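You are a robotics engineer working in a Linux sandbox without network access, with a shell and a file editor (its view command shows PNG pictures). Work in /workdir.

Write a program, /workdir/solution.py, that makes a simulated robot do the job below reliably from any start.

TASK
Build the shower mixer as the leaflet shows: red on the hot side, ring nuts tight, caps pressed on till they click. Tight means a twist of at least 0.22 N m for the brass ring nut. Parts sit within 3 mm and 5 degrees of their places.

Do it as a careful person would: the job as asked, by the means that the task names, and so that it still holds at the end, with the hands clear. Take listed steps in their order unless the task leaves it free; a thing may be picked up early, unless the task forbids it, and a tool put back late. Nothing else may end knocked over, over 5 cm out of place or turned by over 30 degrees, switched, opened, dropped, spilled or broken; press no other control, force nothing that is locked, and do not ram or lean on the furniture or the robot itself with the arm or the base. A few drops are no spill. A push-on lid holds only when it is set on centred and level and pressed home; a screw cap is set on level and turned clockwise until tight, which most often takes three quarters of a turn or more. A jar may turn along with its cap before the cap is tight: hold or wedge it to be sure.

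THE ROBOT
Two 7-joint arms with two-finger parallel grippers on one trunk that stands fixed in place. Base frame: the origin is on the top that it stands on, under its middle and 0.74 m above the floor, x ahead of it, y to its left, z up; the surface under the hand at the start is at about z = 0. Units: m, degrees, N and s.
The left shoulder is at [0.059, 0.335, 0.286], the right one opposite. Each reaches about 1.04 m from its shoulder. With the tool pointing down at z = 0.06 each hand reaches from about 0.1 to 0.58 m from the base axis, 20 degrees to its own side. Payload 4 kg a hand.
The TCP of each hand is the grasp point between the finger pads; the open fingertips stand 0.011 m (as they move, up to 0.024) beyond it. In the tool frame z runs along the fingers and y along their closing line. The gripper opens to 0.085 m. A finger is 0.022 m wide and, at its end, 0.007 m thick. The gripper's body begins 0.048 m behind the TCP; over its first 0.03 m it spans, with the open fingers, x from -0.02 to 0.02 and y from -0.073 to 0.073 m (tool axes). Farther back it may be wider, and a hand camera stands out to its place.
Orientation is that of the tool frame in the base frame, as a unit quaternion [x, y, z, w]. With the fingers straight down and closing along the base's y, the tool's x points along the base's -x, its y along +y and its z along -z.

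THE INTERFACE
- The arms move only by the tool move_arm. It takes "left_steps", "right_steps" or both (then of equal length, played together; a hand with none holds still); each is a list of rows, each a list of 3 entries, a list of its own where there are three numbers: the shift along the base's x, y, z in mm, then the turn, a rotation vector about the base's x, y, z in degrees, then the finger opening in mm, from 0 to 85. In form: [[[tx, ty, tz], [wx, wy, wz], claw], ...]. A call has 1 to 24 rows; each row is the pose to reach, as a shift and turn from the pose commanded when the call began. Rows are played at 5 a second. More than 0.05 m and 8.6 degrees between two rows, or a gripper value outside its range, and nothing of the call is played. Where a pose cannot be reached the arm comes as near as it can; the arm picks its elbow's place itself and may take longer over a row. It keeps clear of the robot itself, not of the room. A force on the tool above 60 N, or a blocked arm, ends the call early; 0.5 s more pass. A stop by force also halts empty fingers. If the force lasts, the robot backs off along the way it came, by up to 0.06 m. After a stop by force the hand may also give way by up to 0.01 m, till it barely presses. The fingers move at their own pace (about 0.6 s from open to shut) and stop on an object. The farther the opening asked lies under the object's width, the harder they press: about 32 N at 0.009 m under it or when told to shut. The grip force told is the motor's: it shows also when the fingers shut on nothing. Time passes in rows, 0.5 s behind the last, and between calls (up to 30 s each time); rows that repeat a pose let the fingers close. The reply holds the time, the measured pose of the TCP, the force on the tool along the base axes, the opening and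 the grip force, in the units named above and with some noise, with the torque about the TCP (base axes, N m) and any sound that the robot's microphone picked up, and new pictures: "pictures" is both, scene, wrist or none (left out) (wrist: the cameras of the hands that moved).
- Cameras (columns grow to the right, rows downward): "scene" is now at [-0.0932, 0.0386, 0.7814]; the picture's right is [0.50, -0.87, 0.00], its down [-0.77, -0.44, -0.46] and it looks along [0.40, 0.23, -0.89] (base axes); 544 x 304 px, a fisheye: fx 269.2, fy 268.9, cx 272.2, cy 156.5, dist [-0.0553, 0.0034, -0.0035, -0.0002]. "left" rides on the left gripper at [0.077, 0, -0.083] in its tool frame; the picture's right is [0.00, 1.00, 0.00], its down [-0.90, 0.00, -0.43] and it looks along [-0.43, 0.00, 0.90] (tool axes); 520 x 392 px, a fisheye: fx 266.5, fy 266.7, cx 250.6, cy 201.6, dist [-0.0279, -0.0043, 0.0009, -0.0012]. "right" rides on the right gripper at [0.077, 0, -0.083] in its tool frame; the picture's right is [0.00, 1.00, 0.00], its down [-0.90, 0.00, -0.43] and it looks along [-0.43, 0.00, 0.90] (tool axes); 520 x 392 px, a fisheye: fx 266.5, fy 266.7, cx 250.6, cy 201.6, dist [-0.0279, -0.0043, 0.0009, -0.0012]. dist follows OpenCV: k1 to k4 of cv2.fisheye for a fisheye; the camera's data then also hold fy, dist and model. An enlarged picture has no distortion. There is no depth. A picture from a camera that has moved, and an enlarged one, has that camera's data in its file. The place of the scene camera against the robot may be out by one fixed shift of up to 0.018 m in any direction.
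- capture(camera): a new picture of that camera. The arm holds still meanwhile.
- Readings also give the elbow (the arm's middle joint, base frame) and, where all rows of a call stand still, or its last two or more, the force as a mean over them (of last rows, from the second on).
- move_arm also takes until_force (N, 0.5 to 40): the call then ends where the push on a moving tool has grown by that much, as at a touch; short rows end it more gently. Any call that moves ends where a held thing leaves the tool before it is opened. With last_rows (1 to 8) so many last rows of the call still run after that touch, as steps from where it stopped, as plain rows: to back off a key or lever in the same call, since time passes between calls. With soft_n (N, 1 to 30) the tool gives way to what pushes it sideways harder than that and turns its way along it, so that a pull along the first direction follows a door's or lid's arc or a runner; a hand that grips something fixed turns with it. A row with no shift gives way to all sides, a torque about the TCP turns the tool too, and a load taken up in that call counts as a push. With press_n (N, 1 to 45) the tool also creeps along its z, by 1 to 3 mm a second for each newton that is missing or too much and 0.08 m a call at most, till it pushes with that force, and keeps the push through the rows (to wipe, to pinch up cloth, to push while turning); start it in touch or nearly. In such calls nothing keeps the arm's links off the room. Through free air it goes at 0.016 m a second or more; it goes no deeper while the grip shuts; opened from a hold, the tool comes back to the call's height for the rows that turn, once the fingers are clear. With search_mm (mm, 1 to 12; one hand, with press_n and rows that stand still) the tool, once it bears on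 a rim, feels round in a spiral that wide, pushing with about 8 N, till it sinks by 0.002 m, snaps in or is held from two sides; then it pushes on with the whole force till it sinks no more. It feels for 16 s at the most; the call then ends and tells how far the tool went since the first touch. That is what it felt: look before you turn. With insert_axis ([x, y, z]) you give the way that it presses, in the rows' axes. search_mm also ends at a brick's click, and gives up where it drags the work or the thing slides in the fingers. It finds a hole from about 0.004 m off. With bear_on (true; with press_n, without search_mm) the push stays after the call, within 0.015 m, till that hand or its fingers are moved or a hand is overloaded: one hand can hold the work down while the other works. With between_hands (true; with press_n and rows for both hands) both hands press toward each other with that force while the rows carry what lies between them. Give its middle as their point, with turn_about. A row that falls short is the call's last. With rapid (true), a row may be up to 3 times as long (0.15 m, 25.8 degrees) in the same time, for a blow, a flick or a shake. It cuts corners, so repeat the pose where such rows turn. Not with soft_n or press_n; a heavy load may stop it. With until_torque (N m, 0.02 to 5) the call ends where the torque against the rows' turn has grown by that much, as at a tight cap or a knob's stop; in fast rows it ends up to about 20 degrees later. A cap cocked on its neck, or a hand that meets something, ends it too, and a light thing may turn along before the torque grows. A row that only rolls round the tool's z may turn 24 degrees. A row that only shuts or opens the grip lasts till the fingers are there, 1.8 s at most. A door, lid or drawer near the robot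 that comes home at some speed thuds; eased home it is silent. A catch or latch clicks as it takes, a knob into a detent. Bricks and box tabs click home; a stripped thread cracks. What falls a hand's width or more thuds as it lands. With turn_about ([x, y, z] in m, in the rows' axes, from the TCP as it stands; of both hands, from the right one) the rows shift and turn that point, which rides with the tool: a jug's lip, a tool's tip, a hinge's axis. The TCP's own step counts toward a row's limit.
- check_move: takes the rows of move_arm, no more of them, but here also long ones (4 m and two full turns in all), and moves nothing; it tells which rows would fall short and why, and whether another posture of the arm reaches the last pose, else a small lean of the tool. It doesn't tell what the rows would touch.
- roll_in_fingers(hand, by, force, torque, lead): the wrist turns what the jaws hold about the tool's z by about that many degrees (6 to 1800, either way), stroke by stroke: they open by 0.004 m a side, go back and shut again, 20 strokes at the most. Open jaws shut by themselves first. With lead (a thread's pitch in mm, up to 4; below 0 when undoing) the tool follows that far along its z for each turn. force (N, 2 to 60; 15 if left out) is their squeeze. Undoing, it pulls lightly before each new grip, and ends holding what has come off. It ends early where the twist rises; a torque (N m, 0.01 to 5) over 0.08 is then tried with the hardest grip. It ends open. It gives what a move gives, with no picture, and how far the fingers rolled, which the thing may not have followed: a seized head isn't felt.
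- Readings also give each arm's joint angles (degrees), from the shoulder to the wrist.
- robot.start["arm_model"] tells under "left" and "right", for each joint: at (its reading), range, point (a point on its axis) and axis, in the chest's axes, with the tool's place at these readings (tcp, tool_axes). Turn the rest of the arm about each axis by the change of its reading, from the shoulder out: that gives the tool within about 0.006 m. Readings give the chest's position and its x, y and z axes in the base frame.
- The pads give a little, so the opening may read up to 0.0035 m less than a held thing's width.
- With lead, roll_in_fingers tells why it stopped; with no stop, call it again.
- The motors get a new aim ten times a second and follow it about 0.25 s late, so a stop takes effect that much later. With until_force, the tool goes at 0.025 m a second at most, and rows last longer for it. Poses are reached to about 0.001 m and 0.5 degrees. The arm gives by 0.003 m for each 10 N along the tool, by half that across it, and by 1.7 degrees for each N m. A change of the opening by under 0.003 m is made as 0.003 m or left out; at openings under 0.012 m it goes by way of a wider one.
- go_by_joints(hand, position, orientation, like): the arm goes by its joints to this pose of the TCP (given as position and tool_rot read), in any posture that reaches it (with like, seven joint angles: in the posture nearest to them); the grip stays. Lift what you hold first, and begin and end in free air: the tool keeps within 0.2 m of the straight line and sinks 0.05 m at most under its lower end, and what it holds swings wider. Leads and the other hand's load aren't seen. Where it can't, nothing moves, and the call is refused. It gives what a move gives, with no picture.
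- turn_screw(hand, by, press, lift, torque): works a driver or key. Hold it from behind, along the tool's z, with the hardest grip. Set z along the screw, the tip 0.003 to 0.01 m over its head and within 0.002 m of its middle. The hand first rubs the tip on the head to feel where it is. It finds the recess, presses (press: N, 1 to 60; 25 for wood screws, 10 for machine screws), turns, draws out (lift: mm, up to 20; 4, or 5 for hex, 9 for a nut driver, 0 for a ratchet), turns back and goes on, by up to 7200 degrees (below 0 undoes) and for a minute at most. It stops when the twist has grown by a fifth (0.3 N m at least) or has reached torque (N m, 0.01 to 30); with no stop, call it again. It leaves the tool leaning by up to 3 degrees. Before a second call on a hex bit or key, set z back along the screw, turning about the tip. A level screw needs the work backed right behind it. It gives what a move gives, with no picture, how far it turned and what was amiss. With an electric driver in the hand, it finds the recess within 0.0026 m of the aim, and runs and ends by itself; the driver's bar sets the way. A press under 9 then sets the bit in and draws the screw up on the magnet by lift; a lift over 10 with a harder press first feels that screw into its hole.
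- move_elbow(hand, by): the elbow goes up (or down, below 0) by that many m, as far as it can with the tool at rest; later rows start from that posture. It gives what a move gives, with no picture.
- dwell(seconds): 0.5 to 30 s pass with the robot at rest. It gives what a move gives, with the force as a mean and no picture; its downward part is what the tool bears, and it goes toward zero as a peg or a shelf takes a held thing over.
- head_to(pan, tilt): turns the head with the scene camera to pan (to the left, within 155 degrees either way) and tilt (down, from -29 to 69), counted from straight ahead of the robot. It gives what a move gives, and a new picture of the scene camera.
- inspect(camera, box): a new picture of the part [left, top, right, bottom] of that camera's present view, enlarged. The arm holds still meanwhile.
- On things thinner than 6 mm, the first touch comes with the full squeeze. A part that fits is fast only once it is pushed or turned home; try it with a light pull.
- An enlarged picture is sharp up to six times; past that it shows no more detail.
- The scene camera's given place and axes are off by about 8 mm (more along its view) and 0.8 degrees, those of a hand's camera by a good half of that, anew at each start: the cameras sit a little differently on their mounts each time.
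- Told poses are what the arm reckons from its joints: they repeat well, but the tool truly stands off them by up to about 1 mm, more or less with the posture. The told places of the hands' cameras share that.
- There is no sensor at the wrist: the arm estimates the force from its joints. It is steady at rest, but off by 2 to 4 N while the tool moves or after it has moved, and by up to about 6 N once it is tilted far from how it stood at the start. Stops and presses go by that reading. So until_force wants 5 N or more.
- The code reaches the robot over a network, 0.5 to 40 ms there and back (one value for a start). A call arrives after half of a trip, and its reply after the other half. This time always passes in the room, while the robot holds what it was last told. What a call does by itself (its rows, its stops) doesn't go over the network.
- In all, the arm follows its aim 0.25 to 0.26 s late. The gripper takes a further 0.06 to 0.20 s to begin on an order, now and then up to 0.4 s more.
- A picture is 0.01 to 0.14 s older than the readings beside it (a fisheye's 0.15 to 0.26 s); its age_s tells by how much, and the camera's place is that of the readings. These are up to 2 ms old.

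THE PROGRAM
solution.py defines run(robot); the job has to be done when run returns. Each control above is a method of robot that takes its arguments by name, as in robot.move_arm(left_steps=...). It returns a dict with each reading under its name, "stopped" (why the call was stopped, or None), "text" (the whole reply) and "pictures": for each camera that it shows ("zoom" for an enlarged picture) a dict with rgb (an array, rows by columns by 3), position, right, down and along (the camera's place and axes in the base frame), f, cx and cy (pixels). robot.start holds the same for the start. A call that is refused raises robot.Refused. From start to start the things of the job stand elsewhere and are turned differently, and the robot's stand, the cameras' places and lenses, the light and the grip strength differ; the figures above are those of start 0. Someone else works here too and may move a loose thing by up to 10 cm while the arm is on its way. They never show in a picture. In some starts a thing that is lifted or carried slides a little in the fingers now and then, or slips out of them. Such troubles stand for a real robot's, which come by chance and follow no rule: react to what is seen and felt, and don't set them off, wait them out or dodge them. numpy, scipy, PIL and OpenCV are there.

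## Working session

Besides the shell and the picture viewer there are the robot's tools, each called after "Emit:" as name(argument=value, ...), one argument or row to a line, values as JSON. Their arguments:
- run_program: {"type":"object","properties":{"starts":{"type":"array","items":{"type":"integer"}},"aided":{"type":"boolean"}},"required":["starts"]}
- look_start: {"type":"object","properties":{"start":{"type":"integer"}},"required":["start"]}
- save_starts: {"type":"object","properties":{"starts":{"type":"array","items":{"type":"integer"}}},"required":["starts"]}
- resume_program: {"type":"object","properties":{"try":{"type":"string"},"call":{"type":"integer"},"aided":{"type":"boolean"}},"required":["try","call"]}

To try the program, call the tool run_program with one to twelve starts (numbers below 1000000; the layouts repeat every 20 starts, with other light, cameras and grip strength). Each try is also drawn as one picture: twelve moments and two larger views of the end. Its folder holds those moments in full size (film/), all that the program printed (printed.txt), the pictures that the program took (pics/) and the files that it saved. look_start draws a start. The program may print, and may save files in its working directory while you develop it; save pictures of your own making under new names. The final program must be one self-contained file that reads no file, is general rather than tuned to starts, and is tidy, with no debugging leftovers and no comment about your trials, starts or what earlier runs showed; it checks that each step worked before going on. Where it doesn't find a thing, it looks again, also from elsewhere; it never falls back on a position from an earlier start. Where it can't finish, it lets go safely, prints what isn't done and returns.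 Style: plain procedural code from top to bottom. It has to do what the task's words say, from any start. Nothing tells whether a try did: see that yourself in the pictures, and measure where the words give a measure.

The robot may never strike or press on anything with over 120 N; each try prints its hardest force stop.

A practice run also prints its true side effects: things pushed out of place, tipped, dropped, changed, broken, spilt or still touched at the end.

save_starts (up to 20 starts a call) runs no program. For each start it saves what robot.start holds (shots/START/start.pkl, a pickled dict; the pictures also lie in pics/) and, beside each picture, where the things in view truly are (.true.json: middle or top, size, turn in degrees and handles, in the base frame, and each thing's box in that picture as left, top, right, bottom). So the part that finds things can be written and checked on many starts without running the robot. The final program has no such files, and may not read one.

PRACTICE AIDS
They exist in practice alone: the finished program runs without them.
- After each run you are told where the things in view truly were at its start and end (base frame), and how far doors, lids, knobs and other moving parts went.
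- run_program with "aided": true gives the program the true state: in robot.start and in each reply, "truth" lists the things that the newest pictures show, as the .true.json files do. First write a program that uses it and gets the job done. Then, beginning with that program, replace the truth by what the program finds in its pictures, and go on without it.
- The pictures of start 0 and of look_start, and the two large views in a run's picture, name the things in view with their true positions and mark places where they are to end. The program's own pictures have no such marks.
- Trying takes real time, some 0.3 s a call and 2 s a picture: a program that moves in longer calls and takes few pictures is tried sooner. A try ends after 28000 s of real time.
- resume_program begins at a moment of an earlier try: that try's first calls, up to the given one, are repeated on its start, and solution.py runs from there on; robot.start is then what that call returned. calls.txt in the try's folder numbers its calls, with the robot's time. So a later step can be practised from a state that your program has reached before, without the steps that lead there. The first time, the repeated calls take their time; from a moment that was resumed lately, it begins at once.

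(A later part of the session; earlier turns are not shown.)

```bash
cd /workdir; cat dev/p_head.py dev/p_motion.py
```

```text
"""Builds the shower mixer in the order of its leaflet, finding and checking every part with the hand cameras."""
import cv2
import numpy as np
from scipy.optimize import least_squares
from scipy.spatial.transform import Rotation

# ---------------------------------------------------------------- the robot (m, degrees)

UP = np.array([0.0, 0.0, 1.0])
LEVEL = np.eye(3)
SHOULDER = {"left": np.array([0.059, 0.335, 0.286]), "right": np.array([0.059, -0.335, 0.286])}
HEAD_POLE = np.array([-0.03, 0.0, 0.0])
UPPER_ARM, FOREARM, WRIST = 0.4208, 0.3143, 0.3095
JOINT_RANGE = ([-160, -100, -80, 20, -140, 12, -156], [160, 100, 80, 142.5, 140, 110, 156])
DRAWN_IN = [-2, 0, 127, 0, 55]  # joints 2 to 6 with the hand held high and near the shoulder
CRUISE = 0.19  # the height at which the TCP travels
LEANS = range(0, 46, 5)  # how far from upright the tool may hold a standing part
CAMERA_AT = np.array([0.077, 0.0, -0.083])
# The lengths of a finger: half width, thickness, and where each begins and ends behind the tip.
FINGER = ((0.011, 0.0075, 0, 0.007), (0.011, 0.014, 0.007, 0.04), (0.015, 0.035, 0.04, 0.072))

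# ---------------------------------------------------------------- the kit (sections in mm)

# Turned parts: the corners (radius, height) that show as edges, then those that close the section.
CARTRIDGE_FOOT = [(12, 0.6), (12, 5.4), (12, 7.4), (12, 22.6), (8, 22.6), (8, 49.5), (7, 50.5), (4, 50.5)]
SECTIONS = {
    "socket": ([(12.4, -1.2), (13.6, 0), (16.3, 0), (16.9, -0.6)], [(16.9, -24), (12.4, -24)]),
    "long cartridge": (CARTRIDGE_FOOT + [(4, 79.3), (2.8, 80.5)], [(0, 80.5), (0, 0)]),
    "short cartridge": (CARTRIDGE_FOOT + [(4, 65.3), (2.8, 66.5)], [(0, 66.5), (0, 0)]),
    "nut": ([(21.2, 0.6), (20.6, 14), (8.8, 14), (8.8, 11), (17.4, 11), (17.4, 0)], []),
    "holder": ([(16.4, 0), (16.4, 8), (13.6, 8), (13.6, 0)], []),
    "hole": ([(9.4, 8), (9.4, 0)], [(28, 0), (28, 8)]),
    "sleeve": ([(15, 0.6), (15, 13.8), (14.5, 14.4), (9.6, 14.4), (8.7, 13.3), (8.7, 1.1), (9.6, 0)], []),
    "handle": ([(21, 0), (21, 22), (5.5, 22), (4.5, 21), (4.5, 1), (5.5, 0)], []),
    "index cap": ([(4.5, 0.2), (9.5, 0.4), (9.5, 11.1), (7.5, 13.1)], [(0, 13.1), (0, 8), (4.5, 8)]),
    "diverter cap": ([(4.5, 0.2), (15, 0.6), (15, 22.3), (12.9, 24.4)], [(0, 24.4), (0, 16), (4.5, 16)]),
}
# The circles by which a part is spotted in an overview.
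RINGS = {"socket": [(13.0, -0.6), (16.6, 0)], "long cartridge": [(12, 22.6), (8, 49.5), (3.6, 79.8)],
         "short cartridge": [(12, 22.6), (8, 49.5), (3.6, 65.8)], "nut": [(8.8, 14), (20.8, 14)], "hole": [(9.4, 8)],
         "sleeve": [(9.2, 14), (14.7, 14)], "handle": [(5, 21.5), (21, 22)], "index cap": [(9.5, 11.1), (7.5, 13.1)],
         "diverter cap": [(15, 22.3), (12.9, 24.4)]}
SPACING = 0.075
SOCKET_TOP = 0.058
# Things with three openings in a row, and outlines that are rectangles: length, width, height.
ROWS = {"body": "socket", "plate": "hole"}
RECTANGLES = {"plate": (0.224, 0.056, 0.008), "foot plate": (0.24, 0.1, 0.01),
              "small tray": (0.2, 0.22, 0.0), "large tray": (0.26, 0.24, 0.0)}
TRAY_FLOOR = 0.004
LEAFLET_TOP = 0.275
COLOURS = {"long cartridge": ("red", "blue"), "short cartridge": ("plain",), "nut": ("brass",),
           "index cap": ("red", "blue")}
# For each part (m): the width gripped, the fingertips' height over its foot, and the height of its foot
# where it first comes to rest on the mixer and where it is home.
HANDLING = {"long cartridge": (0.016, 0.024, 0.053, 0.036), "short cartridge": (0.016, 0.024, 0.053, 0.036),
            "nut": (0.043, 0.003, 0.0528, 0.048), "plate": (0.056, -0.002, 0.0623, 0.0623),
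            "sleeve": (0.03, 0.003, 0.0708, 0.0708), "handle": (0.043, 0.006, 0.0865, 0.0865),
            "index cap": (0.019, 0.0025, 0.1099, 0.1087), "diverter cap": (0.03, 0.006, 0.0879, 0.0867)}
ONE_WAY_UP = ("nut", "index cap", "diverter cap")
NUT_TORQUE, NUT_PITCH = 0.45, 1.6  # N m, mm
HOT, MIDDLE, COLD = 1, 0, -1
# The leaflet's steps: name, shape, colour, socket.
LEAFLET = [("red cartridge", "long cartridge", "red", HOT), ("white cartridge", "short cartridge", "plain", MIDDLE),
           ("blue cartridge", "long cartridge", "blue", COLD), ("hot ring nut", "nut", "brass", HOT),
           ("middle ring nut", "nut", "brass", MIDDLE), ("cold ring nut", "nut", "brass", COLD),
           ("cover plate", "plate", "plain", MIDDLE), ("hot sleeve", "sleeve", "plain", HOT),
           ("cold sleeve", "sleeve", "plain", COLD), ("hot handle", "handle", "plain", HOT),
           ("cold handle", "handle", "plain", COLD), ("red index cap", "index cap", "red", HOT),
           ("blue index cap", "index cap", "blue", COLD), ("diverter cap", "diverter cap", "plain", MIDDLE)]

# What is known of the robot and the bench so far. A pose is (position, axes); a part's position is its foot.
state = {}


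class CannotFinish(Exception):
    """The job cannot be carried on."""


# ---------------------------------------------------------------- moving

def call(control, **arguments):
    """Runs one control of the robot and keeps its readings."""
    reply = getattr(state["robot"], control)(**arguments)
    if "left_position" in reply:
        state["now"] = reply
    state["aim"].pop(arguments.get("hand"), None)
    state["clicks"] += "snap" in reply["text"] or "click" in reply["text"]
    return reply


def reading(hand, name):
    return np.array(state["now"][f"{hand}_{name}"], float)


def tool_pose(hand):
    return reading(hand, "position"), Rotation.from_quat(reading(hand, "tool_rot")).as_matrix()


def attitude(heading, lean=0.0):
    """Tool axes with the camera toward heading; a positive lean raises the camera."""
    return Rotation.from_euler("ZYX", [heading, -lean, 180], degrees=True).as_matrix()


def posture(hand, position, axes, swivel):
    """The joint angles that give this tool pose, with the elbow swivelled by so much from straight up."""
    wrist = position - WRIST * axes[:, 2] - SHOULDER[hand]
    reach = np.linalg.norm(wrist)
    elbow = np.arccos(np.clip((reach ** 2 - UPPER_ARM ** 2 - FOREARM ** 2) / (2 * UPPER_ARM * FOREARM), -1, 1))
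    lift = np.arccos(wrist[2] / reach) - np.angle(UPPER_ARM + FOREARM * np.exp(1j * elbow))
    elbow_up = Rotation.from_euler("ZY", [np.arctan2(wrist[1], wrist[0]), lift])
    upper = Rotation.from_rotvec(np.radians(swivel) * wrist / reach) * elbow_up
    lower = upper * Rotation.from_euler("Y", elbow)

    def three_joints(turn, sign):
        return [np.arctan2(sign * turn[1, 2], sign * turn[0, 2]), sign * np.arccos(np.clip(turn[2, 2], -1, 1)),
                np.arctan2(sign * turn[2, 1], -sign * turn[2, 0])]

    joints = np.r_[three_joints(upper.as_matrix(), np.sign(lift)), elbow,
                   three_joints(lower.as_matrix().T @ axes * [-1, -1, 1], 1)]
    side = np.sign(SHOULDER[hand][1])
    return np.degrees(joints) * [-side, 1, side, 1, side, 1, side]


def pose_of(hand, joints):
    """The tool pose that these joint angles give."""
    side = np.sign(SHOULDER[hand][1])
    upper = Rotation.from_euler("ZYZ", [-side * joints[0], joints[1], side * joints[2]], degrees=True)
    lower = upper * Rotation.from_euler("Y", joints[3], degrees=True)
    tool = lower * Rotation.from_euler("ZYZ", [side * joints[4], joints[5], 180 + side * joints[6]], degrees=True)
    position = SHOULDER[hand] + upper.apply(UPPER_ARM * UP) + lower.apply(FOREARM * UP) + tool.apply(WRIST * UP)
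    return position, tool.as_matrix()


def posture_for(hand, *poses):
    """The joint angles at the first pose, from which the arm can go on to the others; None if there are none."""
    points = np.array([position - back * axes[:, 2] for position, axes in poses for back in (0, WRIST / 2, WRIST)])
    for column, room in ((SHOULDER[hand] * [1, -1, 1], 0.195), (HEAD_POLE, 0.14)):
        if np.linalg.norm((points - column)[:, :2], axis=1).min() < room:
            return None
    for swivel in (0, 10, -10, 20, -20, 30, -30):
        postures = np.array([posture(hand, *pose, swivel) for pose in poses])
        within = (postures > JOINT_RANGE[0]) & (postures < JOINT_RANGE[1])
        if within.all() and np.ptp(postures, axis=0).max() < 70:
            return postures[0]
        if not within[:, 3].all():
            break
    return None


def turn_between(first, second):
    return Rotation.from_matrix(second @ first.T).as_rotvec(degrees=True)


def keep_aim(hand, position, axes):
    """Tells whether the hand is at this pose and, if so, notes it as the commanded one, from which rows count."""
    reached = tool_pose(hand)
    shift, turn = reached[0] - position, turn_between(axes, reached[1])
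    if np.linalg.norm(shift) < 0.0015 and np.linalg.norm(turn) < 1.2:
        state["aim"][hand] = (position + 0.3 * shift, Rotation.from_rotvec(0.3 * turn, degrees=True).as_matrix() @ axes)
    return np.linalg.norm(shift) < 0.003 and np.linalg.norm(turn) < 2


def play(hand, poses, **options):
    """Plays tool poses as rows."""
    opening = float(state["opening"][hand] * 1000)
    for first in range(0, len(poses), 24):
        position, axes = state["aim"].pop(hand, None) or tool_pose(hand)
        rows = [[((p - position) * 1000).tolist(), turn_between(axes, a).tolist(), opening]
                for p, a in poses[first:first + 24]]
        reply = call("move_arm", **{f"{hand}_steps": rows}, **options)
        if reply["stopped"] or "press_n" in options or not keep_aim(hand, *poses[first:first + 24][-1]):
            break
    return reply


def eased(count):
    """Shares of a way, closer together at both ends."""
    steps = np.arange(1, count + 1) / count
    return 0.5 * steps + 0.25 * (1 - np.cos(np.pi * steps))


def line(hand, position, axes=None, step=0.03, hold=1, **options):
    """Moves the TCP along a straight line."""
    start, start_axes = tool_pose(hand)
    turn = np.zeros(3) if axes is None else turn_between(start_axes, axes)
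    count = int(max(np.linalg.norm(position - start) / step, np.linalg.norm(turn) / 6)) + 1
    poses = [(start + s * (position - start), Rotation.from_rotvec(s * turn, degrees=True).as_matrix() @ start_axes)
             for s in eased(count)]
    return play(hand, poses + poses[-1:] * hold, **options)


def rise(hand, height=CRUISE):
    """Goes straight up to this height, unless the hand is higher already."""
    for _ in range(2):
        position = reading(hand, "position")
        if position[2] < height - 0.004:
            line(hand, np.r_[position[:2], height], step=0.025, hold=0)


def leaflet_at(height):
    """How far ahead the room is free at this height: all behind the kit counts as taken by the leaflet."""
    return state["body"][0][0] + 0.118 + 0.5 * height


def clearance(hand, joints):
    """The hand's room before the leaflet and the height of its TCP."""
    position, axes = pose_of(hand, joints)
    extremes = np.array([[-0.115, 0, 0.03], [0.115, 0, 0.03], [0, 0, 0.05], CAMERA_AT, [0, 0, -WRIST]])
    x, _, z = (position + extremes @ axes.T).T
    gaps = np.maximum(leaflet_at(z) - x, z - LEAFLET_TOP) - [0.02, 0.02, 0.05, 0.05, 0.06]
    return np.array([min(gaps.min(), 0.01), min(position[2], CRUISE - 0.005)])


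def route(hand, goal):
    """The postures to pass on the way to goal: straight there if that is clear, else with the arm drawn in."""
    start = reading(hand, "joint angles")
    needed = np.minimum(clearance(hand, start), clearance(hand, goal)) - 0.003
    routes = []
    for shares in ([], [0.5], [0.75], [0.25], [1], [0], [0.25, 0.75], [0, 1]):
        stops = [start + share * (goal - start) for share in shares]
        stops = [start] + [np.r_[stop[0], DRAWN_IN, stop[6]] for stop in stops] + [goal]
        worst = min((clearance(hand, joints) - needed).min()
                    for leg in zip(stops, stops[1:]) for joints in np.linspace(*leg, 12))
        routes.append((worst, stops[1:]))
        if worst >= 0:
            break
    return max(routes, key=lambda found: found[0])[1]


def cruise(hand, position, axes):
    """Rises and goes by the joints to a pose. Tells whether the hand got there."""
    goal = posture_for(hand, (position, axes))
    if goal is None:
        return False
    rise(hand)
    stops = route(hand, goal)
    for joints, pose in zip(stops, [pose_of(hand, stop) for stop in stops[:-1]] + [(position, axes)]):
        try:
            reply = call("go_by_joints", hand=hand, position=pose[0].tolist(), like=joints.tolist(),
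                         orientation=Rotation.from_matrix(pose[1]).as_quat().tolist())
        except state["robot"].Refused:
            return False
        if reply["stopped"]:
            return False
    return keep_aim(hand, position, axes)


def travel(hand, position, axes):
    """Goes to a pose high over the bench, with the other hand out of the way."""
    for other in SHOULDER:
        if other != hand:
            park(other)
    state["parked"].discard(hand)
    return cruise(hand, position, axes)


def park(hand):
    """Takes the hand out to its own side, clear of the work."""
    side = np.sign(SHOULDER[hand][1])
    if hand not in state["parked"] and cruise(hand, SHOULDER[hand] + [0.26, 0.27 * side, 0.06], attitude(20 * side)):
        state["parked"].add(hand)


def set_opening(hand, opening, by_way_of=()):
    """Moves the fingers; by way of other openings they meet a part more gently."""
    state["opening"][hand] = opening
    rows = [[[0, 0, 0], [0, 0, 0], step * 1000] for step in (*by_way_of, opening, opening)]
    if "left the tool" in call("move_arm", **{f"{hand}_steps": rows})["text"]:
        call("move_arm", **{f"{hand}_steps": rows[-2:]})


def tip_reach(opening):
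    """How far the fingertips stand beyond the TCP."""
    return float(np.interp(opening, [0, 0.016, 0.03, 0.043, 0.056, 0.085],
                           [0.0241, 0.0244, 0.0236, 0.0222, 0.0199, 0.011]))


def hand_boxes(opening):
    """The hand as boxes (low corner, high corner) in the tool's axes; the camera's mount and the wrist come last."""
    tip, half = tip_reach(opening), opening / 2
    boxes = []
    for side in (1, -1):
        for width, thickness, front, back in FINGER:
            corners = np.array([[-width, side * half, tip - back], [width, side * (half + thickness), tip - front]])
            boxes.append(np.sort(corners, axis=0))
    boxes.append(np.array([[-0.02, -0.073, -0.085], [0.02, 0.073, -0.048]]))
    boxes.append(np.array([[-0.06, -0.04, -0.14], [0.1, 0.04, -0.08]]))
    boxes.append(np.array([[-0.045, -0.045, -WRIST - 0.05], [0.045, 0.045, -0.14]]))
    return np.array(boxes)
```

```bash
cd /workdir; cat dev/p_bench.py
```

```text
# ---------------------------------------------------------------- finding things

def working_hand():
    return min(SHOULDER, key=lambda hand: hand in state["parked"])


def look_down(point, radius, headings=(0,), aside=0.1, height=0.42):
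    """A picture from above and to one side of the point, by the working hand if it can get there."""
    point = np.r_[point[:2], 0.02]
    for hand in sorted(SHOULDER, key=lambda hand: hand != working_hand()):
        for heading in headings:
            axes = attitude(heading, -8)
            position = np.r_[point[:2] + aside * axes[:2, 0], height] - axes @ CAMERA_AT
            joints = posture_for(hand, (position, axes))
            if joints is not None and clearance(hand, joints)[0] > -0.005:
                travel(hand, position, axes)
                return take_view(hand, point, radius)
    return take_view(working_hand(), point, radius)


def find_body():
    """Finds the three sockets, and the hot side by the red cap on the pipe's end."""
    for middle in ([0.29, 0.16], [0.29, -0.05], [0.29, 0.37], [0.37, 0.16]):
        middle = np.r_[middle, SOCKET_TOP]
        view = look_down(middle, 0.22)
        (position, axes), score = best_of(refine(view, "body", guess, (0.003, 0.003, 0.008, 0, 0, 2))
                                          for guess in row_guesses(view, "body", SOCKET_TOP, middle, 0.22))
        for turn in (0, 180):
            turned_axes = turned(yaw_of(axes) + turn)
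            ends = [colour_at(view, [position + turned_axes @ [side * x, 0, -0.022] for x in (0.113, 0.115, 0.117)])
                    for side in (HOT, COLD)]
            note("body", position, yaw_of(turned_axes), score, ends)  #D
            if score > 0.5 and ends == ["red", "blue"]:
                state["body"] = (np.r_[position[:2], SOCKET_TOP], turned_axes)
                return
    raise CannotFinish("the mixer's body is not to be found")


def fit_mount(hand, sights):
    """Finds the camera's seat on the hand and the body's pose that best explain the sightings. Gives the misfit."""
    def errors(x):
        found = [x[:3] / 0.008, x[3:6] / 0.009]
        for picture, middle, along in sights:
            camera = camera_of(picture, x[:6])
            found.append((camera["origin"] + camera["axes"] @ middle - np.r_[x[6:8], SOCKET_TOP]) / [4e-4, 4e-4, 8e-4])
            found.append((camera["axes"] @ along - [np.cos(x[8]), np.sin(x[8]), 0]) / 0.003)
        return np.concatenate(found)

    position, axes = state["body"]
    guess = np.r_[np.zeros(6), position[:2], np.radians(yaw_of(axes))]
    fit = least_squares(errors, guess, x_scale=0.001, loss="soft_l1")
    note("mount", hand, fit.x[:3] * 1000, np.degrees(fit.x[3:6]), fit.x[6:8] * 1000, np.degrees(fit.x[8]), np.abs(fit.fun[6:]).max(initial=0))  #D
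    state["mount"][hand] = fit.x[:6]
    state["body"] = (np.r_[fit.x[6:8], SOCKET_TOP], turned(np.degrees(fit.x[8])))
    return np.abs(fit.fun[6:]).max(initial=0)


def calibrate(hand, turn):
    """Looks at the body from five sides. Tells whether the views agree.

    They show just where the body is, how the camera sits on the hand and, by the grey foot plate, its colour cast.
    """
    middle = state["body"][0]
    bearing = turn + np.degrees(np.arctan2(*(middle - SHOULDER[hand])[1::-1]))
    views = []
    for heading, lean, distance in ((125, 12, 0.19), (65, 0, 0.27), (5, -8, 0.19), (-60, 0, 0.27), (-125, 12, 0.19)):
        axes = attitude(bearing + heading, lean)
        ray = attitude(bearing + heading, lean - 13.5)[:, 2]
        if travel(hand, middle - distance * ray - axes @ CAMERA_AT, axes):
            views.append((take_view(hand, middle, 0.11), ray))
    for span, depths in ((0.02, np.linspace(-0.024, 0.024, 13)), (0.003, (-0.004, 0, 0.004))):
        sights = []
        for view, ray in views:
            view.update(camera_of(view["picture"], state["mount"][hand]))
            guesses = [(state["body"][0] + depth * ray, state["body"][1]) for depth in depths]
            (position, axes), score = best_of(locate(view, "body", guess, span, (0.005, 0.005, 0.008, 1, 1, 2))
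                                              for guess in guesses)
            note("cal", hand, (position - middle) * 1000, yaw_of(axes), score)  #D
            if score > 0.5:
                sights.append((view["picture"], (position - view["origin"]) @ view["axes"], axes[:, 0] @ view["axes"]))
                grey = tint_at(view, [position + axes @ [x, y, -0.048]
                                      for x in (-0.04, -0.03, 0.03, 0.04) for y in (-0.04, 0.04)])
                state["grey"][hand] = grey / grey.mean()
        misfit = fit_mount(hand, sights)
    return len(sights) >= 3 and misfit < 2.8


def socket_at(socket, height):
    position, axes = state["body"]
    return np.r_[(position + socket * SPACING * axes[:, 0])[:2], height]


def seat_of(shape, socket):
    return socket_at(socket, HANDLING[shape][3]), state["body"][1]


def follow_body(view):
    """Notes if the mixer has shifted, going by its foot plate and then by what tops its outer sockets."""
    steps, ends = LEAFLET[:len(state["built"])], []
    (middle, axes), _ = spot_rectangle(view, "foot plate", state["body"][0], yaw_of(state["body"][1]))
    for side in (HOT, COLD):
        parts = [(shape, HANDLING[shape][3]) for _, shape, _, socket in steps if socket == side]
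        shape, height = parts[-1] if parts else ("socket", SOCKET_TOP)
        guess = (np.r_[(middle + side * SPACING * axes[:, 0])[:2], height], LEVEL)
        ends.append(locate(view, shape, guess, 0.005, (0.002, 0.002, 0.0002, 0, 0, 0)))
    hot, cold = (pose[0][:2] for pose, _ in ends)
    shift = max(np.linalg.norm(end - socket_at(side, 0)[:2]) for end, side in ((hot, HOT), (cold, COLD)))
    note("follow", shift, np.linalg.norm(hot - cold), (hot + cold) / 2, np.degrees(np.arctan2(*(hot - cold)[::-1])), [score for _, score in ends])  #D
    sure = min(score for _, score in ends) > 0.45 and abs(np.linalg.norm(hot - cold) - 2 * SPACING) < 0.002
    if sure and shift > 0.004:
        state["body"] = (np.r_[(hot + cold) / 2, SOCKET_TOP], turned(np.degrees(np.arctan2(*(hot - cold)[::-1]))))
        state["built"] = [(shape, seat_of(shape, socket)) for _, shape, _, socket in steps]


def tray_at(position):
    for shape, (middle, axes) in state["trays"].items():
        if (np.abs((position - middle) @ axes)[:2] < np.array(RECTANGLES[shape][:2]) / 2).all():
            return shape
    return None


def ground_at(position):
    """The height at which a part stands here: on the mixer's foot plate, in a tray or on the bench."""
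    along, across, _ = np.abs((position - state["body"][0]) @ state["body"][1])
    length, width, height = RECTANGLES["foot plate"]
    if along < length / 2 and across < width / 2:
        return height
    return TRAY_FLOOR if tray_at(position) else 0.0


def may_be(shape, colour, position):
    """Rules out finds of the wrong colour, and the small tray's holders, which look like sleeves."""
    a_holder = shape in ("sleeve", "diverter cap") and tray_at(position) == "small tray"
    return colour in COLOURS.get(shape, ("plain",)) and not a_holder


def scan(view, middle, span):
    """Renews the list of loose parts round middle from one picture."""
    found = []
    for score, shape, colour, (position, axes) in sorted(spot_parts(view, middle, span), key=lambda part: -part[0]):
        along, across, _ = (position - state["body"][0]) @ state["body"][1]
        if score < 0.75 or not may_be(shape, colour, position) or (abs(along) < 0.125 and abs(across) < 0.03):
            continue
        if shape != "plate":
            ray = position + height_of(shape) / 2 * UP - view["origin"]
            position = position + ray * (ground_at(position) - position[2]) / ray[2]
        part = {"shape": shape, "colour": colour, "pose": (position, axes), "score": score}
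        if not any(overlap(part, other) for other in found):
            found.append(part)
    for old in state["loose"]:
        spot = old["pose"][0][None] + 0.015 * UP
        pixel = project(view, spot)[0]
        in_view = (np.abs(spot[0] - middle)[:2] < span - 0.04).all() and (pixel > 50).all() and \
            (pixel < np.array(view["rgb"].shape[1::-1]) - 50).all() and not hidden(view, spot, state["built"])[0]
        if not in_view and not any(overlap(old, part) for part in found):
            found.append(old)
    state["loose"] = found
    note("scan", *[f"{p['colour'][:2]}.{p['shape'][:6]}{(p['pose'][0] * 1000).round().astype(int).tolist()}{p['score']:.2f}" for p in found])  #D


def overlap(first, second):
    """Whether two finds claim the same room."""
    first, second = sorted((first, second), key=lambda part: part["shape"] != "plate")
    offset = (second["pose"][0] - first["pose"][0]) @ first["pose"][1]
    if first["shape"] == "plate":
        return abs(offset[0]) < 0.112 and abs(offset[1]) < 0.028
    return np.hypot(*offset[:2]) < 0.02


def survey(heading):
    """Looks over the body and the trays on both its sides for the parts. Gives the pictures and their middles."""
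    views = []
    for side in (0.27, 0.0, -0.29):
        middle = state["body"][0] + [-0.02, side, 0]
        view = look_down(middle, 0.21, [heading])
        views.append((view, np.r_[middle[:2], 0.02]))
        if side:
            fits = {shape: spot_rectangle(view, shape, middle, 90) for shape in ("small tray", "large tray")}
            shape = max(fits, key=lambda name: fits[name][1])
            note("tray", shape, fits[shape][0][0], yaw_of(fits[shape][0][1]), [f[1] for f in fits.values()])  #D
            if fits[shape][1] > 0.4:
                state["trays"][shape] = fits[shape][0]
        else:
            follow_body(view)
        scan(view, middle, 0.2)
    return views


def changed_places():
    """The places where the bench looks other than it did at first, the most changed first."""
    steps, changes = np.arange(-0.22, 0.22, 0.001), []
    for first, middle in state["overviews"]:
        travel(first["hand"], *first["tool"])
        set_opening(first["hand"], min(first["opening"], 0.085))
        ground = np.stack(np.meshgrid(middle[0] + steps, middle[1] + steps, 0.01), -1)[:, :, 0]
        change = new_edges(first, take_view(first["hand"], middle, 0.21), ground)
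        changes += [(change[top], ground[top]) for top in peaks(change, 12, 20)
                    if change[top] > 0.06 and ground[top][0] < leaflet_at(0.06)]
    places = []
    for _, place in sorted(changes, key=lambda change: -change[0]):
        if all(np.linalg.norm(place - other) > 0.015 for other in places):
            places.append(place)
    note("changed", [(place * 1000).round()[:2] for place in places])  #D
    return places


def could_lie(view, shape, colour, pose):
    """Tells whether a fit has the colour of the part sought and is no piece of the mixer or the trays."""
    taken = [middle_of(*thing) for thing in state["built"]] + [socket_at(k, 0.036) for k in np.arange(-1.6, 1.61, 0.1)]
    middle = middle_of(shape, pose)
    free = -0.005 < middle[2] < 0.13 and np.linalg.norm(taken - middle, axis=1).min() > 0.012
    on_its_stem = "cartridge" in shape and tilt_of(pose[1]) > 125
    return free and not on_its_stem and colour_of(view, shape, pose) == colour and may_be(shape, colour, middle)


def fit_guesses(view, shape, colour, guesses, span):
    """The best fit that guesses at a fallen part lead to, of those that could be the part sought."""
    guesses = guesses + [upended(shape, guesses[0])] * (shape in ONE_WAY_UP)
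    fits = [fit_fallen(view, shape, search(view, shape, guess, LEVEL[:2], span)[0], 20) for guess in guesses]
    mark(view, shape, *best_of(fits))  #D
    note("fallen", *[(middle_of(shape, p) * 1000, tilt_of(p[1]), s) for p, s in fits])  #D
    return best_of([(None, 0.0)] + [fit for fit in fits if could_lie(view, shape, colour, fit[0])])


def find_fallen(shape, colour, places):
    """Looks closely at one place after another for a part that may lie any way up. Gives the part, or None.

    What is doubtful from above is looked at again from one of its ends.
    """
    best, radius = (None, 0.25), radius_of(shape) + 0.015
    for place in places:
        view = look_down(place, 2 * radius_of(shape) + 0.02)
        guesses = [pose for pose, score in spot_fallen(view, shape, place)
                   if score > 0.25 and could_lie(view, shape, colour, pose)]
        if not guesses:
            continue
        view = take_view(view["hand"], middle_of(shape, guesses[0]), radius)
        pose, score = fit_guesses(view, shape, colour, guesses[:4], 0.002)
        if score < 0.33:
            continue
        if score < 0.55:
            headings = np.degrees(np.arctan2(*pose[1][1::-1, 2])) + np.array([0, 180, 45, 225, -45, 135])
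            view = look_down(middle_of(shape, pose), radius + 0.015, headings, 0.15, 0.3)
            second = fit_guesses(view, shape, colour, [pose], 0.012)
            pose, score = best_of([(pose, score), second])[0], (score + second[1]) / 2
        best = best_of([best, (pose, score)])
        if best[1] > 0.46:
            break
    pose = best[0]
    if pose and tilt_of(pose[1]) > 90 and shape not in ONE_WAY_UP and "cartridge" not in shape:
        pose = upended(shape, pose)
    return pose and {"shape": shape, "colour": colour, "pose": pose}


# ---------------------------------------------------------------- choosing a grip

def obstacles(near, without, room=0.06):
    """The things round a place as sets of points. All behind the kit counts as taken by the leaflet."""
    things = [(part["shape"], part["pose"]) for part in state["loose"] if part is not without]
    things += [("body", state["body"]), *state["trays"].items(), *state["built"]]
    clouds = [position + surface(shape) @ axes.T for shape, (position, axes) in things]
    y, z = np.meshgrid(near[1] + np.arange(-room - 0.08, room + 0.08, 0.01), np.arange(0, 0.27, 0.01))
    clouds += [np.c_[leaflet_at(z.ravel()) + deeper, y.ravel(), z.ravel()] for deeper in (0, 0.014, 0.028)]
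    clouds = [cloud[np.linalg.norm((cloud - near)[:, :2], axis=1) < room + np.clip(cloud[:, 2] - near[2], 0, 0.11)]
              for cloud in clouds]
    return [cloud for cloud in clouds if len(cloud)]


def crowding(position, axes, boxes, clouds):
    """Grows as boxes that ride with the tool come near the things; above 100 they would touch one."""
    if not clouds:
        return 0.0
    local, boxes = ((np.concatenate(clouds) - position) @ axes).astype(np.float32), boxes.astype(np.float32)
    outside = np.maximum(np.maximum(boxes[:, :1] - local, local - boxes[:, 1:]), 0)
    gaps = np.sqrt((outside ** 2).sum(2).min(0))
    gaps = np.minimum.reduceat(gaps, np.cumsum([0] + [len(cloud) for cloud in clouds[:-1]]))
    return float(np.sum(40 * np.exp(-gaps / 0.004) + 100 * (gaps < 0.001)))


def pose_cost(hand, position, axes, boxes, clouds):
    """How awkward it is to come down to this pose from above; endless if the arm cannot."""
    joints = posture_for(hand, (np.r_[position[:2], CRUISE], axes), (position - 0.004 * UP, axes))
    if joints is None:
        return np.inf
    return crowding(position, axes, boxes, clouds) + (joints[6] / 100) ** 2 + abs(joints[2]) / 10


def holds_of(shape):
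    """Where the jaws can take a fallen part, as (width, height over its foot), the best first."""
    if "cartridge" in shape:
        return [(0.016, 0.04), (0.016, 0.034), (0.024, 0.014), (0.008, 0.063)]
    return [(HANDLING[shape][0], height_of(shape) / 2)]


def grip_pose(shape, pose, turn, lean, hold=0):
    """The tool's pose for holding a part, turned and leaning so in the part's axes, and how poor a hold that is."""
    width, waist = holds_of(shape)[hold]
    axes, slope = pose[1] @ attitude(turn, lean), np.sin(np.radians(lean))
    if tilt_of(pose[1]) < 0.01 and lean in LEANS:
        lowest = max(HANDLING[shape][1], ground_at(pose[0]) + 0.002 - pose[0][2])
        contact = pose[0] + (lowest + (0.011 - 0.012 * slope) * slope) * UP
        return contact - axes @ [-0.012 * slope, 0, tip_reach(width)], axes, 0.0
    beyond = 0.002 if shape == "plate" else 0.009
    position = pose[0] + waist * pose[1][:, 2] - (tip_reach(width) - beyond) * axes[:, 2]
    underside = position[2] + (hand_boxes(width + 0.01) * axes[2]).min(1).sum(1).min()
    lift = max(lowest_of(shape, pose) + 0.002 - underside, 0)
    roll = 0 if shape == "plate" else abs(axes[2, 1])
    possible = lift < 0.01 and roll < 0.45 and axes[2, 0] > -0.65
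    return position + lift * UP, axes, 1000 * lift + 100 * roll ** 2 if possible else np.inf


def failures_at(place):
    """The hands and headings with which a grip has gone wrong at this place."""
    return [(hand, heading) for hand, spot, heading in state["failed"] if np.hypot(*(spot - place)[:2]) < 0.01]


def best_heading(hand, shape, pose, lean, clouds, hold=0):
    """The cost and the heading of the freest grip with this lean. Grips that failed at this place cost more."""
    failed = [heading for who, heading in failures_at(pose[0]) if who == hand]
    choices = [(np.inf, 0.0)]
    for turn in (0, 180) if shape == "plate" else np.arange(0, 360, 7.5):
        position, axes, cost = grip_pose(shape, pose, turn, lean, hold)
        if np.isfinite(cost):
            heading = yaw_of(pose[1]) + turn
            cost += pose_cost(hand, position, axes, hand_boxes(holds_of(shape)[hold][0] + 0.01), clouds)
            cost += sum(15 + 40 * np.cos(np.radians(heading - other)) ** 8 for other in failed)
            choices.append((cost, heading))
    return min(choices)


def plan_grip(part, seat, leans=LEANS):
    """The cost, the hand, its lean, and its headings at the part and at the part's place."""
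    shape = part["shape"]
    here, there = obstacles(part["pose"][0], part), obstacles(seat[0], part)
    plans = []
    for hand in SHOULDER:
        for lean in leans:
            if plans and min(plans)[0] < 0.4 * lean:
                break
            first, pick_heading = best_heading(hand, shape, part["pose"], lean, here)
            second, place_heading = best_heading(hand, shape, seat, lean, there)
            cost = first + second + 0.4 * lean + 4 * (hand in state["parked"])
            plans.append((cost, hand, lean, pick_heading, place_heading))
    note("plan", shape, part["pose"][0], sorted(plans)[:2])  #D
    return min(plans)


def plan_turn(part):
    """The cost, the hand, its lean and heading on a fallen part, the lean at which to set it down, and the hold.

    That stands it up if one go will do; else it is laid on its side or, failing that, only brought into the open.
    """
    shape = part["shape"]
    releases = np.arange(-30, 81 if "cartridge" in shape else 61, 10)
    stands = 12 if "cartridge" in shape else 3 if shape == "plate" else 35
    clouds = obstacles(part["pose"][0], part, 0.2)
    plans = []
    for hold in range(len(holds_of(shape))):
        for lean in range(-180, 180, 10):
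            tilts = np.abs((lean - releases + 180) % 360 - 180)
            costs = np.min([15 * (tilts / stands) ** 4, 60 + 3 * np.abs(tilts - 90), 170 + 3 * (180 - tilts)], axis=0)
            costs += 0.2 * np.abs(releases) + 2 * np.maximum(releases - 50, 0) + 4 * hold ** 2
            for hand in SHOULDER:
                if not plans or costs.min() < min(plans)[0]:
                    cost, heading = best_heading(hand, shape, part["pose"], lean, clouds, hold)
                    plans.append((cost + costs.min(), hand, lean, heading, releases[costs.argmin()], hold))
    note("turn", shape, part["pose"][0], tilt_of(part["pose"][1]), sorted(plans)[:3])  #D
    return min(plans)


def plan_release(hand, shape, grip, lean):
    """Tool poses with this lean in which the held part bears on the bare bench before the body, the freest first."""
    points = grip[0] + surface(shape) @ grip[1].T
    boxes = np.concatenate([hand_boxes(reading(hand, "width") + 0.012), [[points.min(0), points.max(0)]]])
    plans = []
    for ahead in (-0.085, -0.11, -0.135):
        for aside in np.arange(-0.3, 0.181, 0.04):
            spot = state["body"][0] + [ahead, aside, 0]
            spot[2] = ground_at(spot)
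            clouds = obstacles(spot, None, 0.2)
            for heading in range(0, 360, 15):
                axes = attitude(heading, lean)
                pose = (axes @ grip[0], axes @ grip[1])
                position = spot - np.r_[middle_of(shape, pose)[:2], lowest_of(shape, pose)]
                cost = pose_cost(hand, position, axes, boxes, clouds) + 30 * abs(spot[1]) + 10 * (spot[2] > 0)
                plans.append((cost, position, axes))
    plans.sort(key=lambda plan: plan[0])
    note("release", [(plan[0], plan[1], yaw_of(plan[2]) + 180) for plan in plans[:2]])  #D
    return [plan[1:] for plan in plans if plan[0] < 100]
```

```bash
cd /workdir; cat dev/p_task.py
```

```text
# ---------------------------------------------------------------- fetching a part

def mixer():
    """All that stands of the mixer, as things that hide others."""
    return [("body", state["body"]), *state["built"]]


def sight_part(hand, part, span):
    """Takes a close look at a part and renews its pose. Tells whether it is there and lies as expected."""
    shape, before = part["shape"], part["pose"]
    view = take_view(hand, middle_of(shape, before), radius_of(shape) + span + 0.008)
    slack = (0.002, 0.002, 0.0007, 0, 0, 2 * (shape == "plate"))
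    pose, score = locate(view, shape, before, span, slack, among=mixer())
    fallen = tilt_of(before[1]) > 0.01
    if fallen:
        pose, score = fit_fallen(view, shape, pose, 16)
    elif shape in ONE_WAY_UP and locate(view, shape, upended(shape, before), span, slack, among=mixer())[1] > score:
        note("upside down")  #D
        return False
    mark(view, shape, pose, score)  #D
    note("sight", shape, pose[0] * 1000, (pose[0] - before[0]) * 1000, tilt_of(pose[1]), score)  #D
    if score < (0.4 if fallen else 0.5) or (shape in COLOURS and colour_of(view, shape, pose) != part["colour"]):
        return False
    part["pose"] = pose
    return np.linalg.norm(turn_between(before[1], pose[1])) < 15


def close_on(hand, position, axes, width, leeway):
    """Feels its way down and, if it comes within leeway of the pose, grips. Tells whether it holds this width."""
    line(hand, position, axes, step=0.005, until_force=7)
    if np.linalg.norm(reading(hand, "position") - position) < leeway:
        set_opening(hand, max(width - 0.012, 0), by_way_of=(width + 0.005, width + 0.001, width - 0.003))
        if abs(reading(hand, "width") - width + 0.001) < 0.003:
            return True
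        set_opening(hand, width + 0.01)
    return False


def pick(hand, part, heading, lean, hold=0):
    """Grips a part, looking again on the way down. Gives the part's pose in the tool's axes, or None."""
    shape = part["shape"]
    width = holds_of(shape)[hold][0]
    turn = heading - yaw_of(part["pose"][1])
    fallen = tilt_of(part["pose"][1]) > 30
    above, leeway = (0.05, 0.005) if fallen else (height_of(shape) - HANDLING[shape][1] + 0.01, 0.002)

    def aim(height):
        position, axes, _ = grip_pose(shape, part["pose"], turn, lean, hold)
        return position + height * UP, axes

    state["opening"][hand] = width + 0.01
    if travel(hand, *aim(CRUISE - aim(0)[0][2])) and sight_part(hand, part, 0.012):
        line(hand, *aim(above))
        if sight_part(hand, part, 0.004) and close_on(hand, *aim(0), width, leeway):
            position, axes = tool_pose(hand)
            return (part["pose"][0] - position) @ axes * [1, 0, 1], axes.T @ part["pose"][1]
    state["failed"].append((hand, part["pose"][0], heading))
    return None


def holding(hand):
    return reading(hand, "grasp_force") > 5 and reading(hand, "width") > state["opening"][hand] + 0.003


def held_pose(hand, grip):
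    """The pose of the held part; its grip is its pose in the tool's axes."""
    position, axes = tool_pose(hand)
    return position + axes @ grip[0], axes @ grip[1]


def tool_for(grip, pose):
    """The tool's pose that gives the held part this pose."""
    axes = pose[1] @ grip[1].T
    return pose[0] - axes @ grip[0], axes


def sight_held(hand, view, shape, grip):
    """Measures how a part sits in the fingers; it may have slid or swivelled there."""
    position, axes = tool_pose(hand)
    foot, part_axes = held_pose(hand, grip)
    slack = (0.002, 0.001, 0.002, 1, 4, 1.0 * (shape == "plate"))
    pose, score = locate(view, shape, (foot, part_axes), 0.004, slack, axes)
    if score < 0.62:
        contact = position + tip_reach(HANDLING[shape][0]) * axes[:, 2]
        tries = []
        for slide in (-0.004, 0, 0.004, 0.008, 0.012):
            for swivel in (-20, -10, 0, 10, 20):
                turn = Rotation.from_rotvec(swivel * axes[:, 1], degrees=True).as_matrix()
                guess = (contact + turn @ (foot - contact) + slide * axes[:, 2], turn @ part_axes)
                tries.append(search(view, shape, guess, axes.T[:2], 0.012))
        tries = [refine(view, shape, guess, slack, axes) for guess, _ in sorted(tries, key=lambda fit: -fit[1])[:4]]
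        pose, score = best_of(tries + [(pose, score)])
    mark(view, shape, pose, score)  #D
    note("held", shape, ((pose[0] - position) @ axes - grip[0]) * 1000, turn_between(part_axes, pose[1]) @ axes, score)  #D
    return ((pose[0] - position) @ axes, axes.T @ pose[1]) if score > 0.4 else grip


def let_go(hand):
    set_opening(hand, min(reading(hand, "width") + 0.012, 0.085))
    rise(hand, 0.17)


def touch_down(hand):
    """Lowers what the hand holds until it bears on something."""
    if holding(hand):
        line(hand, np.r_[reading(hand, "position")[:2], 0.012], step=0.004, until_force=7)


def set_down(hand, shape, grip, lean):
    """Brings the held part to bear on the bare bench with the tool at this lean. Tells whether it got there."""
    rise(hand)
    for position, axes in plan_release(hand, shape, grip, lean):
        if holding(hand) and travel(hand, np.r_[position[:2], CRUISE], axes):
            line(hand, position + 0.03 * UP, axes)
            line(hand, position - 0.004 * UP, axes, step=0.004, until_force=7)
            if reading(hand, "position")[2] < position[2] + 0.008:
                return True
    return False


def put_back(hand, part, grip, heading, lean):
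    """Stands the held part where it came from or, if the arm finds no way there, on the bare bench."""
    position, axes = tool_for(grip, (part["pose"][0], turned(yaw_of(attitude(heading, lean) @ grip[1]))))
    if travel(hand, np.r_[position[:2], CRUISE], axes):
        line(hand, position + 0.025 * UP, axes)
        touch_down(hand)
    elif not set_down(hand, part["shape"], grip, lean):
        touch_down(hand)
    let_go(hand)


def forget(part):
    state["loose"] = [other for other in state["loose"] if other is not part]


def look_round(point):
    """Renews the list of loose parts round a point."""
    scan(look_down(point, 0.17), np.r_[point[:2], 0], 0.16)


def known_parts(shape, colour):
    return [part for part in state["loose"] if (part["shape"], part["colour"]) == (shape, colour)]


def stand_up(shape, colour):
    """Looks for a part that has fallen over or lies badly, and turns it until it stands on the bare bench."""
    places = [middle_of(shape, part["pose"]) for part in known_parts(shape, colour)]
    part = find_fallen(shape, colour, places + changed_places())
    for _ in range(8):
        if part is None:
            return
        middle = middle_of(shape, part["pose"])
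        state["loose"] = [other for other in state["loose"] if np.hypot(*(other["pose"][0] - middle)[:2]) > 0.012]
        cost, hand, lean, heading, release, hold = plan_turn(part)
        if cost > 400:
            return
        grip = pick(hand, part, heading, lean, hold)
        if not grip:
            continue
        lifted_from = tool_pose(hand)
        if set_down(hand, shape, grip, release):
            state["failed"] = []
        else:
            state["failed"].append((hand, part["pose"][0], heading))
            travel(hand, np.r_[lifted_from[0][:2], CRUISE], lifted_from[1])
            touch_down(hand)
        pose = held_pose(hand, grip)
        let_go(hand)
        if tilt_of(pose[1]) < 55:
            look_round(pose[0])
            return
        part = find_fallen(shape, colour, [middle_of(shape, pose)])


def find_parts(shape, colour):
    """The loose parts of this kind that stand ready. If none is known, looks again, also for one that has fallen."""
    def ready():
        return [part for part in known_parts(shape, colour) if len(failures_at(part["pose"][0])) < 3]

    for heading in (0, 70, -70):
        if not ready():
            survey(heading)
        if not ready():
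            stand_up(shape, colour)
    return ready()


# ---------------------------------------------------------------- putting a part on

def offer(hand, shape, socket, grip, heading, lean):
    """Sights the held part and its place together, then lowers it. Gives its grip once it rests there, or None.

    A part that stays too high is lifted and offered anew, but not a nut that the thread may already have hold of.
    """
    rest = HANDLING[shape][2]
    base = "socket" if "cartridge" in shape else "short cartridge" if socket == MIDDLE else "long cartridge"
    base_pose = (socket_at(socket, SOCKET_TOP if base == "socket" else HANDLING[base][3]), LEVEL)
    top = base_pose[0][2] + height_of("long cartridge" if shape == "plate" else base)
    others = [thing for thing in mixer() if np.linalg.norm(thing[1][0] - base_pose[0]) > 0.003]
    upright = turned(heading + yaw_of(attitude(0, lean) @ grip[1]))
    aside = np.zeros(3) if base == "socket" else [-0.065, 0, 0] if shape == "plate" else turned(heading) @ [-0.03, 0, 0]
    if shape == "plate":
        upright = turned(yaw_of(state["body"][1]) + 180 * round((yaw_of(upright) - yaw_of(state["body"][1])) / 180))
    position, axes = tool_for(grip, (np.r_[base_pose[0][:2], top + 0.025] + aside, upright))
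    rise(hand)
    if not (holding(hand) and travel(hand, np.r_[position[:2], CRUISE], axes)):
        state["failed"] += [(hand, base_pose[0], heading)] * int(holding(hand))
        return None
    for _ in range(4):
        line(hand, *tool_for(grip, (np.r_[base_pose[0][:2], top + 0.016] + aside, upright)))
        if not holding(hand):
            return None
        view = take_view(hand, np.r_[base_pose[0][:2], top + 0.01] + np.divide(aside, 2), radius_of(shape) + 0.022)
        grip = sight_held(hand, view, shape, grip)
        if shape == "plate":
            view = take_view(hand, base_pose[0] + 0.05 * UP, 0.04)
        found, score = locate(view, base, base_pose, 0.004, (0.001, 0.001, 0.0002, 0, 0, 0),
                              among=others + [(shape, held_pose(hand, grip))])
        mark(view, base, found, score)  #D
        note("target", (found[0] - base_pose[0]) * 1000, score)  #D
        if score < 0.4:
            break
        spot = found[0][:2]
        state["body"][0][:2] += 0.3 * (spot - socket_at(socket, 0)[:2])
        line(hand, *tool_for(grip, (np.r_[spot, top + 0.007], upright)))
        depth = rest + 0.002 if "cap" in shape else rest - 0.003
        line(hand, *tool_for(grip, (np.r_[spot, depth], upright)), step=0.004, until_force=7)
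        note("foot", held_pose(hand, grip)[0] * 1000)  #D
        if holding(hand) and held_pose(hand, grip)[0][2] > rest + 0.0028:
            play(hand, [tool_pose(hand)] * 10, press_n=10, search_mm=3, insert_axis=[0, 0, -1])
            note("foot", held_pose(hand, grip)[0] * 1000)  #D
        if not holding(hand):
            return None
        if held_pose(hand, grip)[0][2] < rest + (0.008 if shape == "nut" else 0.0028):
            return grip
        rise(hand, reading(hand, "position")[2] + top + 0.016 - held_pose(hand, grip)[0][2])
    state["failed"].append((hand, base_pose[0], heading))
    return None


def push_cartridge(hand, shape, grip):
    """Pushes a held cartridge past its seal, as hard as it needs, until it stands on the socket's floor."""
    before = np.inf
    for force in (22, 24, 30, 34, 40, 45, 45):
        play(hand, [tool_pose(hand)] * 12, press_n=force, insert_axis=[0, 0, -1])
        to_go = held_pose(hand, grip)[0][2] - HANDLING[shape][3]
        note("foot", held_pose(hand, grip)[0] * 1000)  #D
        if to_go < 0.0007 or before - 0.0003 < to_go < 0.004:
            return True
        before = to_go
    return False


def push_cap(hand, forces):
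    """Presses down harder and harder until a click is heard."""
    clicks = state["clicks"]
    for force in forces:
        if state["clicks"] == clicks:
            play(hand, [tool_pose(hand)] * 8, press_n=force, insert_axis=[0, 0, -1])


def press_cap(part):
    """Presses a cap that rests on its stem with the tips of the shut fingers."""
    shape = part["shape"]
    _, hand, _, heading, _ = plan_grip(part, part["pose"], [0])
    axes = attitude(heading)
    state["opening"][hand] = 0.05
    if not (travel(hand, np.r_[part["pose"][0][:2], CRUISE], axes) and sight_part(hand, part, 0.004)):
        return
    set_opening(hand, 0.0)
    line(hand, part["pose"][0] + (height_of(shape) + tip_reach(0) + 0.004) * UP, axes)
    push_cap(hand, (15, 26, 34, 40, 45, 45))
    rise(hand)
    set_opening(hand, 0.05)


def tighten(hand):
    """Screws the held nut down until the twist has risen to the torque wanted."""
    for _ in range(4):
        reply = call("roll_in_fingers", hand=hand, by=1200, lead=NUT_PITCH, torque=NUT_TORQUE, force=20)
        if "torque asked" in reply["text"]:
            return True
    return False


def make_fast(hand, shape, grip):
    """Tightens a held nut or pushes a held cartridge home; plate, sleeves and handles only rest."""
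    if shape == "nut":
        return tighten(hand)
    return "cartridge" not in shape or push_cartridge(hand, shape, grip)


def on_mixer(hand, shape, socket):
    """The pose of such a part on this socket, if the hand's camera sees one there from any of three sides."""
    rest, home = HANDLING[shape][2:]
    guesses = [(socket_at(socket, height), state["body"][1]) for height in np.arange(home, rest + 0.001, 0.004)]
    for heading in (None, 30, -30):
        if heading is not None:
            travel(hand, socket_at(socket, CRUISE), attitude(heading))
        view = take_view(hand, socket_at(socket, home + height_of(shape) / 2), radius_of(shape) + 0.015)
        pose, score = best_of(locate(view, shape, guess, 0.004, (0.002, 0.002, 0.003, 1, 1, 1), among=mixer())
                              for guess in guesses)
        mark(view, shape, pose, score)  #D
        note("check", (pose[0] - socket_at(socket, home)) * 1000, turn_between(state["body"][1], pose[1]), score)  #D
        if score > 0.5 and np.hypot(*(pose[0] - socket_at(socket, 0))[:2]) < 0.004:
            return pose
    return None


def fetch_and_fit(shape, colour, socket):
    """Brings a loose part to its socket and makes it fast. Tells whether it is fast, or None if it never set out."""
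    seat = seat_of(shape, socket)
    plans = [(plan_grip(part, seat), part) for part in find_parts(shape, colour)]
    if not plans:
        raise CannotFinish(f"no {shape} is to be found")
    (cost, hand, lean, heading, place_heading), part = min(plans, key=lambda plan: plan[0][0])
    grip = pick(hand, part, heading, lean) if np.isfinite(cost) else None
    forget(part)
    state["clicks"] = 0
    if not grip:
        look_round(part["pose"][0])
        return None
    resting = offer(hand, shape, socket, grip, place_heading, lean)
    if not holding(hand):
        let_go(hand)
        survey(0)
        travel(hand, socket_at(socket, CRUISE), attitude(place_heading, lean))
        return False
    if not resting:
        put_back(hand, part, grip, heading, lean)
        survey(0)
        return None
    if "cap" in shape:
        push_cap(hand, (14, 24))
        return state["clicks"] > 0
    return make_fast(hand, shape, resting) if shape != "nut" or lean == 0 else False


def refit(part, socket):
    """Makes a part fast that rests on its socket."""
    shape = part["shape"]
    if "cap" in shape:
        press_cap(part)
        return state["clicks"] > 0
    _, hand, lean, heading, _ = plan_grip(part, seat_of(shape, socket), [0] if shape == "nut" else LEANS)
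    grip = pick(hand, part, heading, lean)
    return grip is not None and make_fast(hand, shape, grip)


def install(shape, colour, socket):
    """Puts a part on, makes it fast and checks by sight that it is home."""
    rest, home = HANDLING[shape][2:]
    pose = None
    for _ in range(10):
        if pose is None:
            fast = fetch_and_fit(shape, colour, socket)
        else:
            fast = refit({"shape": shape, "colour": colour, "pose": (pose[0], state["body"][1])}, socket)
        if fast is not None:
            let_go(working_hand())
            pose = on_mixer(working_hand(), shape, socket)
            if pose is not None and (fast or rest == home) and pose[0][2] < home + 0.0028:
                state["built"].append((shape, seat_of(shape, socket)))
                return
    raise CannotFinish(f"the {shape} does not go home")


# ---------------------------------------------------------------- the job

def begin(robot):
    state.update(robot=robot, start=robot.start, now=robot.start, parked=set(), aim={}, clicks=0,
                 body=(np.array([0.25, 0.16, SOCKET_TOP]), turned(90)), trays={}, loose=[], built=[], failed=[],
                 mount={hand: np.zeros(6) for hand in SHOULDER}, grey={hand: np.ones(3) for hand in SHOULDER},
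                 opening={hand: 0.085 for hand in SHOULDER})


def build():
    """Takes the leaflet's steps in their order."""
    for _, shape, colour, socket in LEAFLET[len(state["built"]):]:
        checkpoint(f"s{len(state['built'])}")  #D
        install(shape, colour, socket)


def run(robot):
    begin(robot)
    try:
        find_body()
        for hand in ("right", "left"):
            if not any(calibrate(hand, turn) for turn in (0, 25, -25)):
                raise CannotFinish(f"the {hand} camera's views of the body do not agree")
        state["overviews"] = survey(0)
        build()
    except (CannotFinish, robot.Refused) as trouble:
        print(f"Stopping: {trouble}.")
    for hand in SHOULDER:
        if holding(hand):
            touch_down(hand)
            let_go(hand)
        park(hand)
    undone = [step[0] for step in LEAFLET[len(state["built"]):]]
    print("Not done: " + ", ".join(undone) if undone else "The mixer is built.")
```

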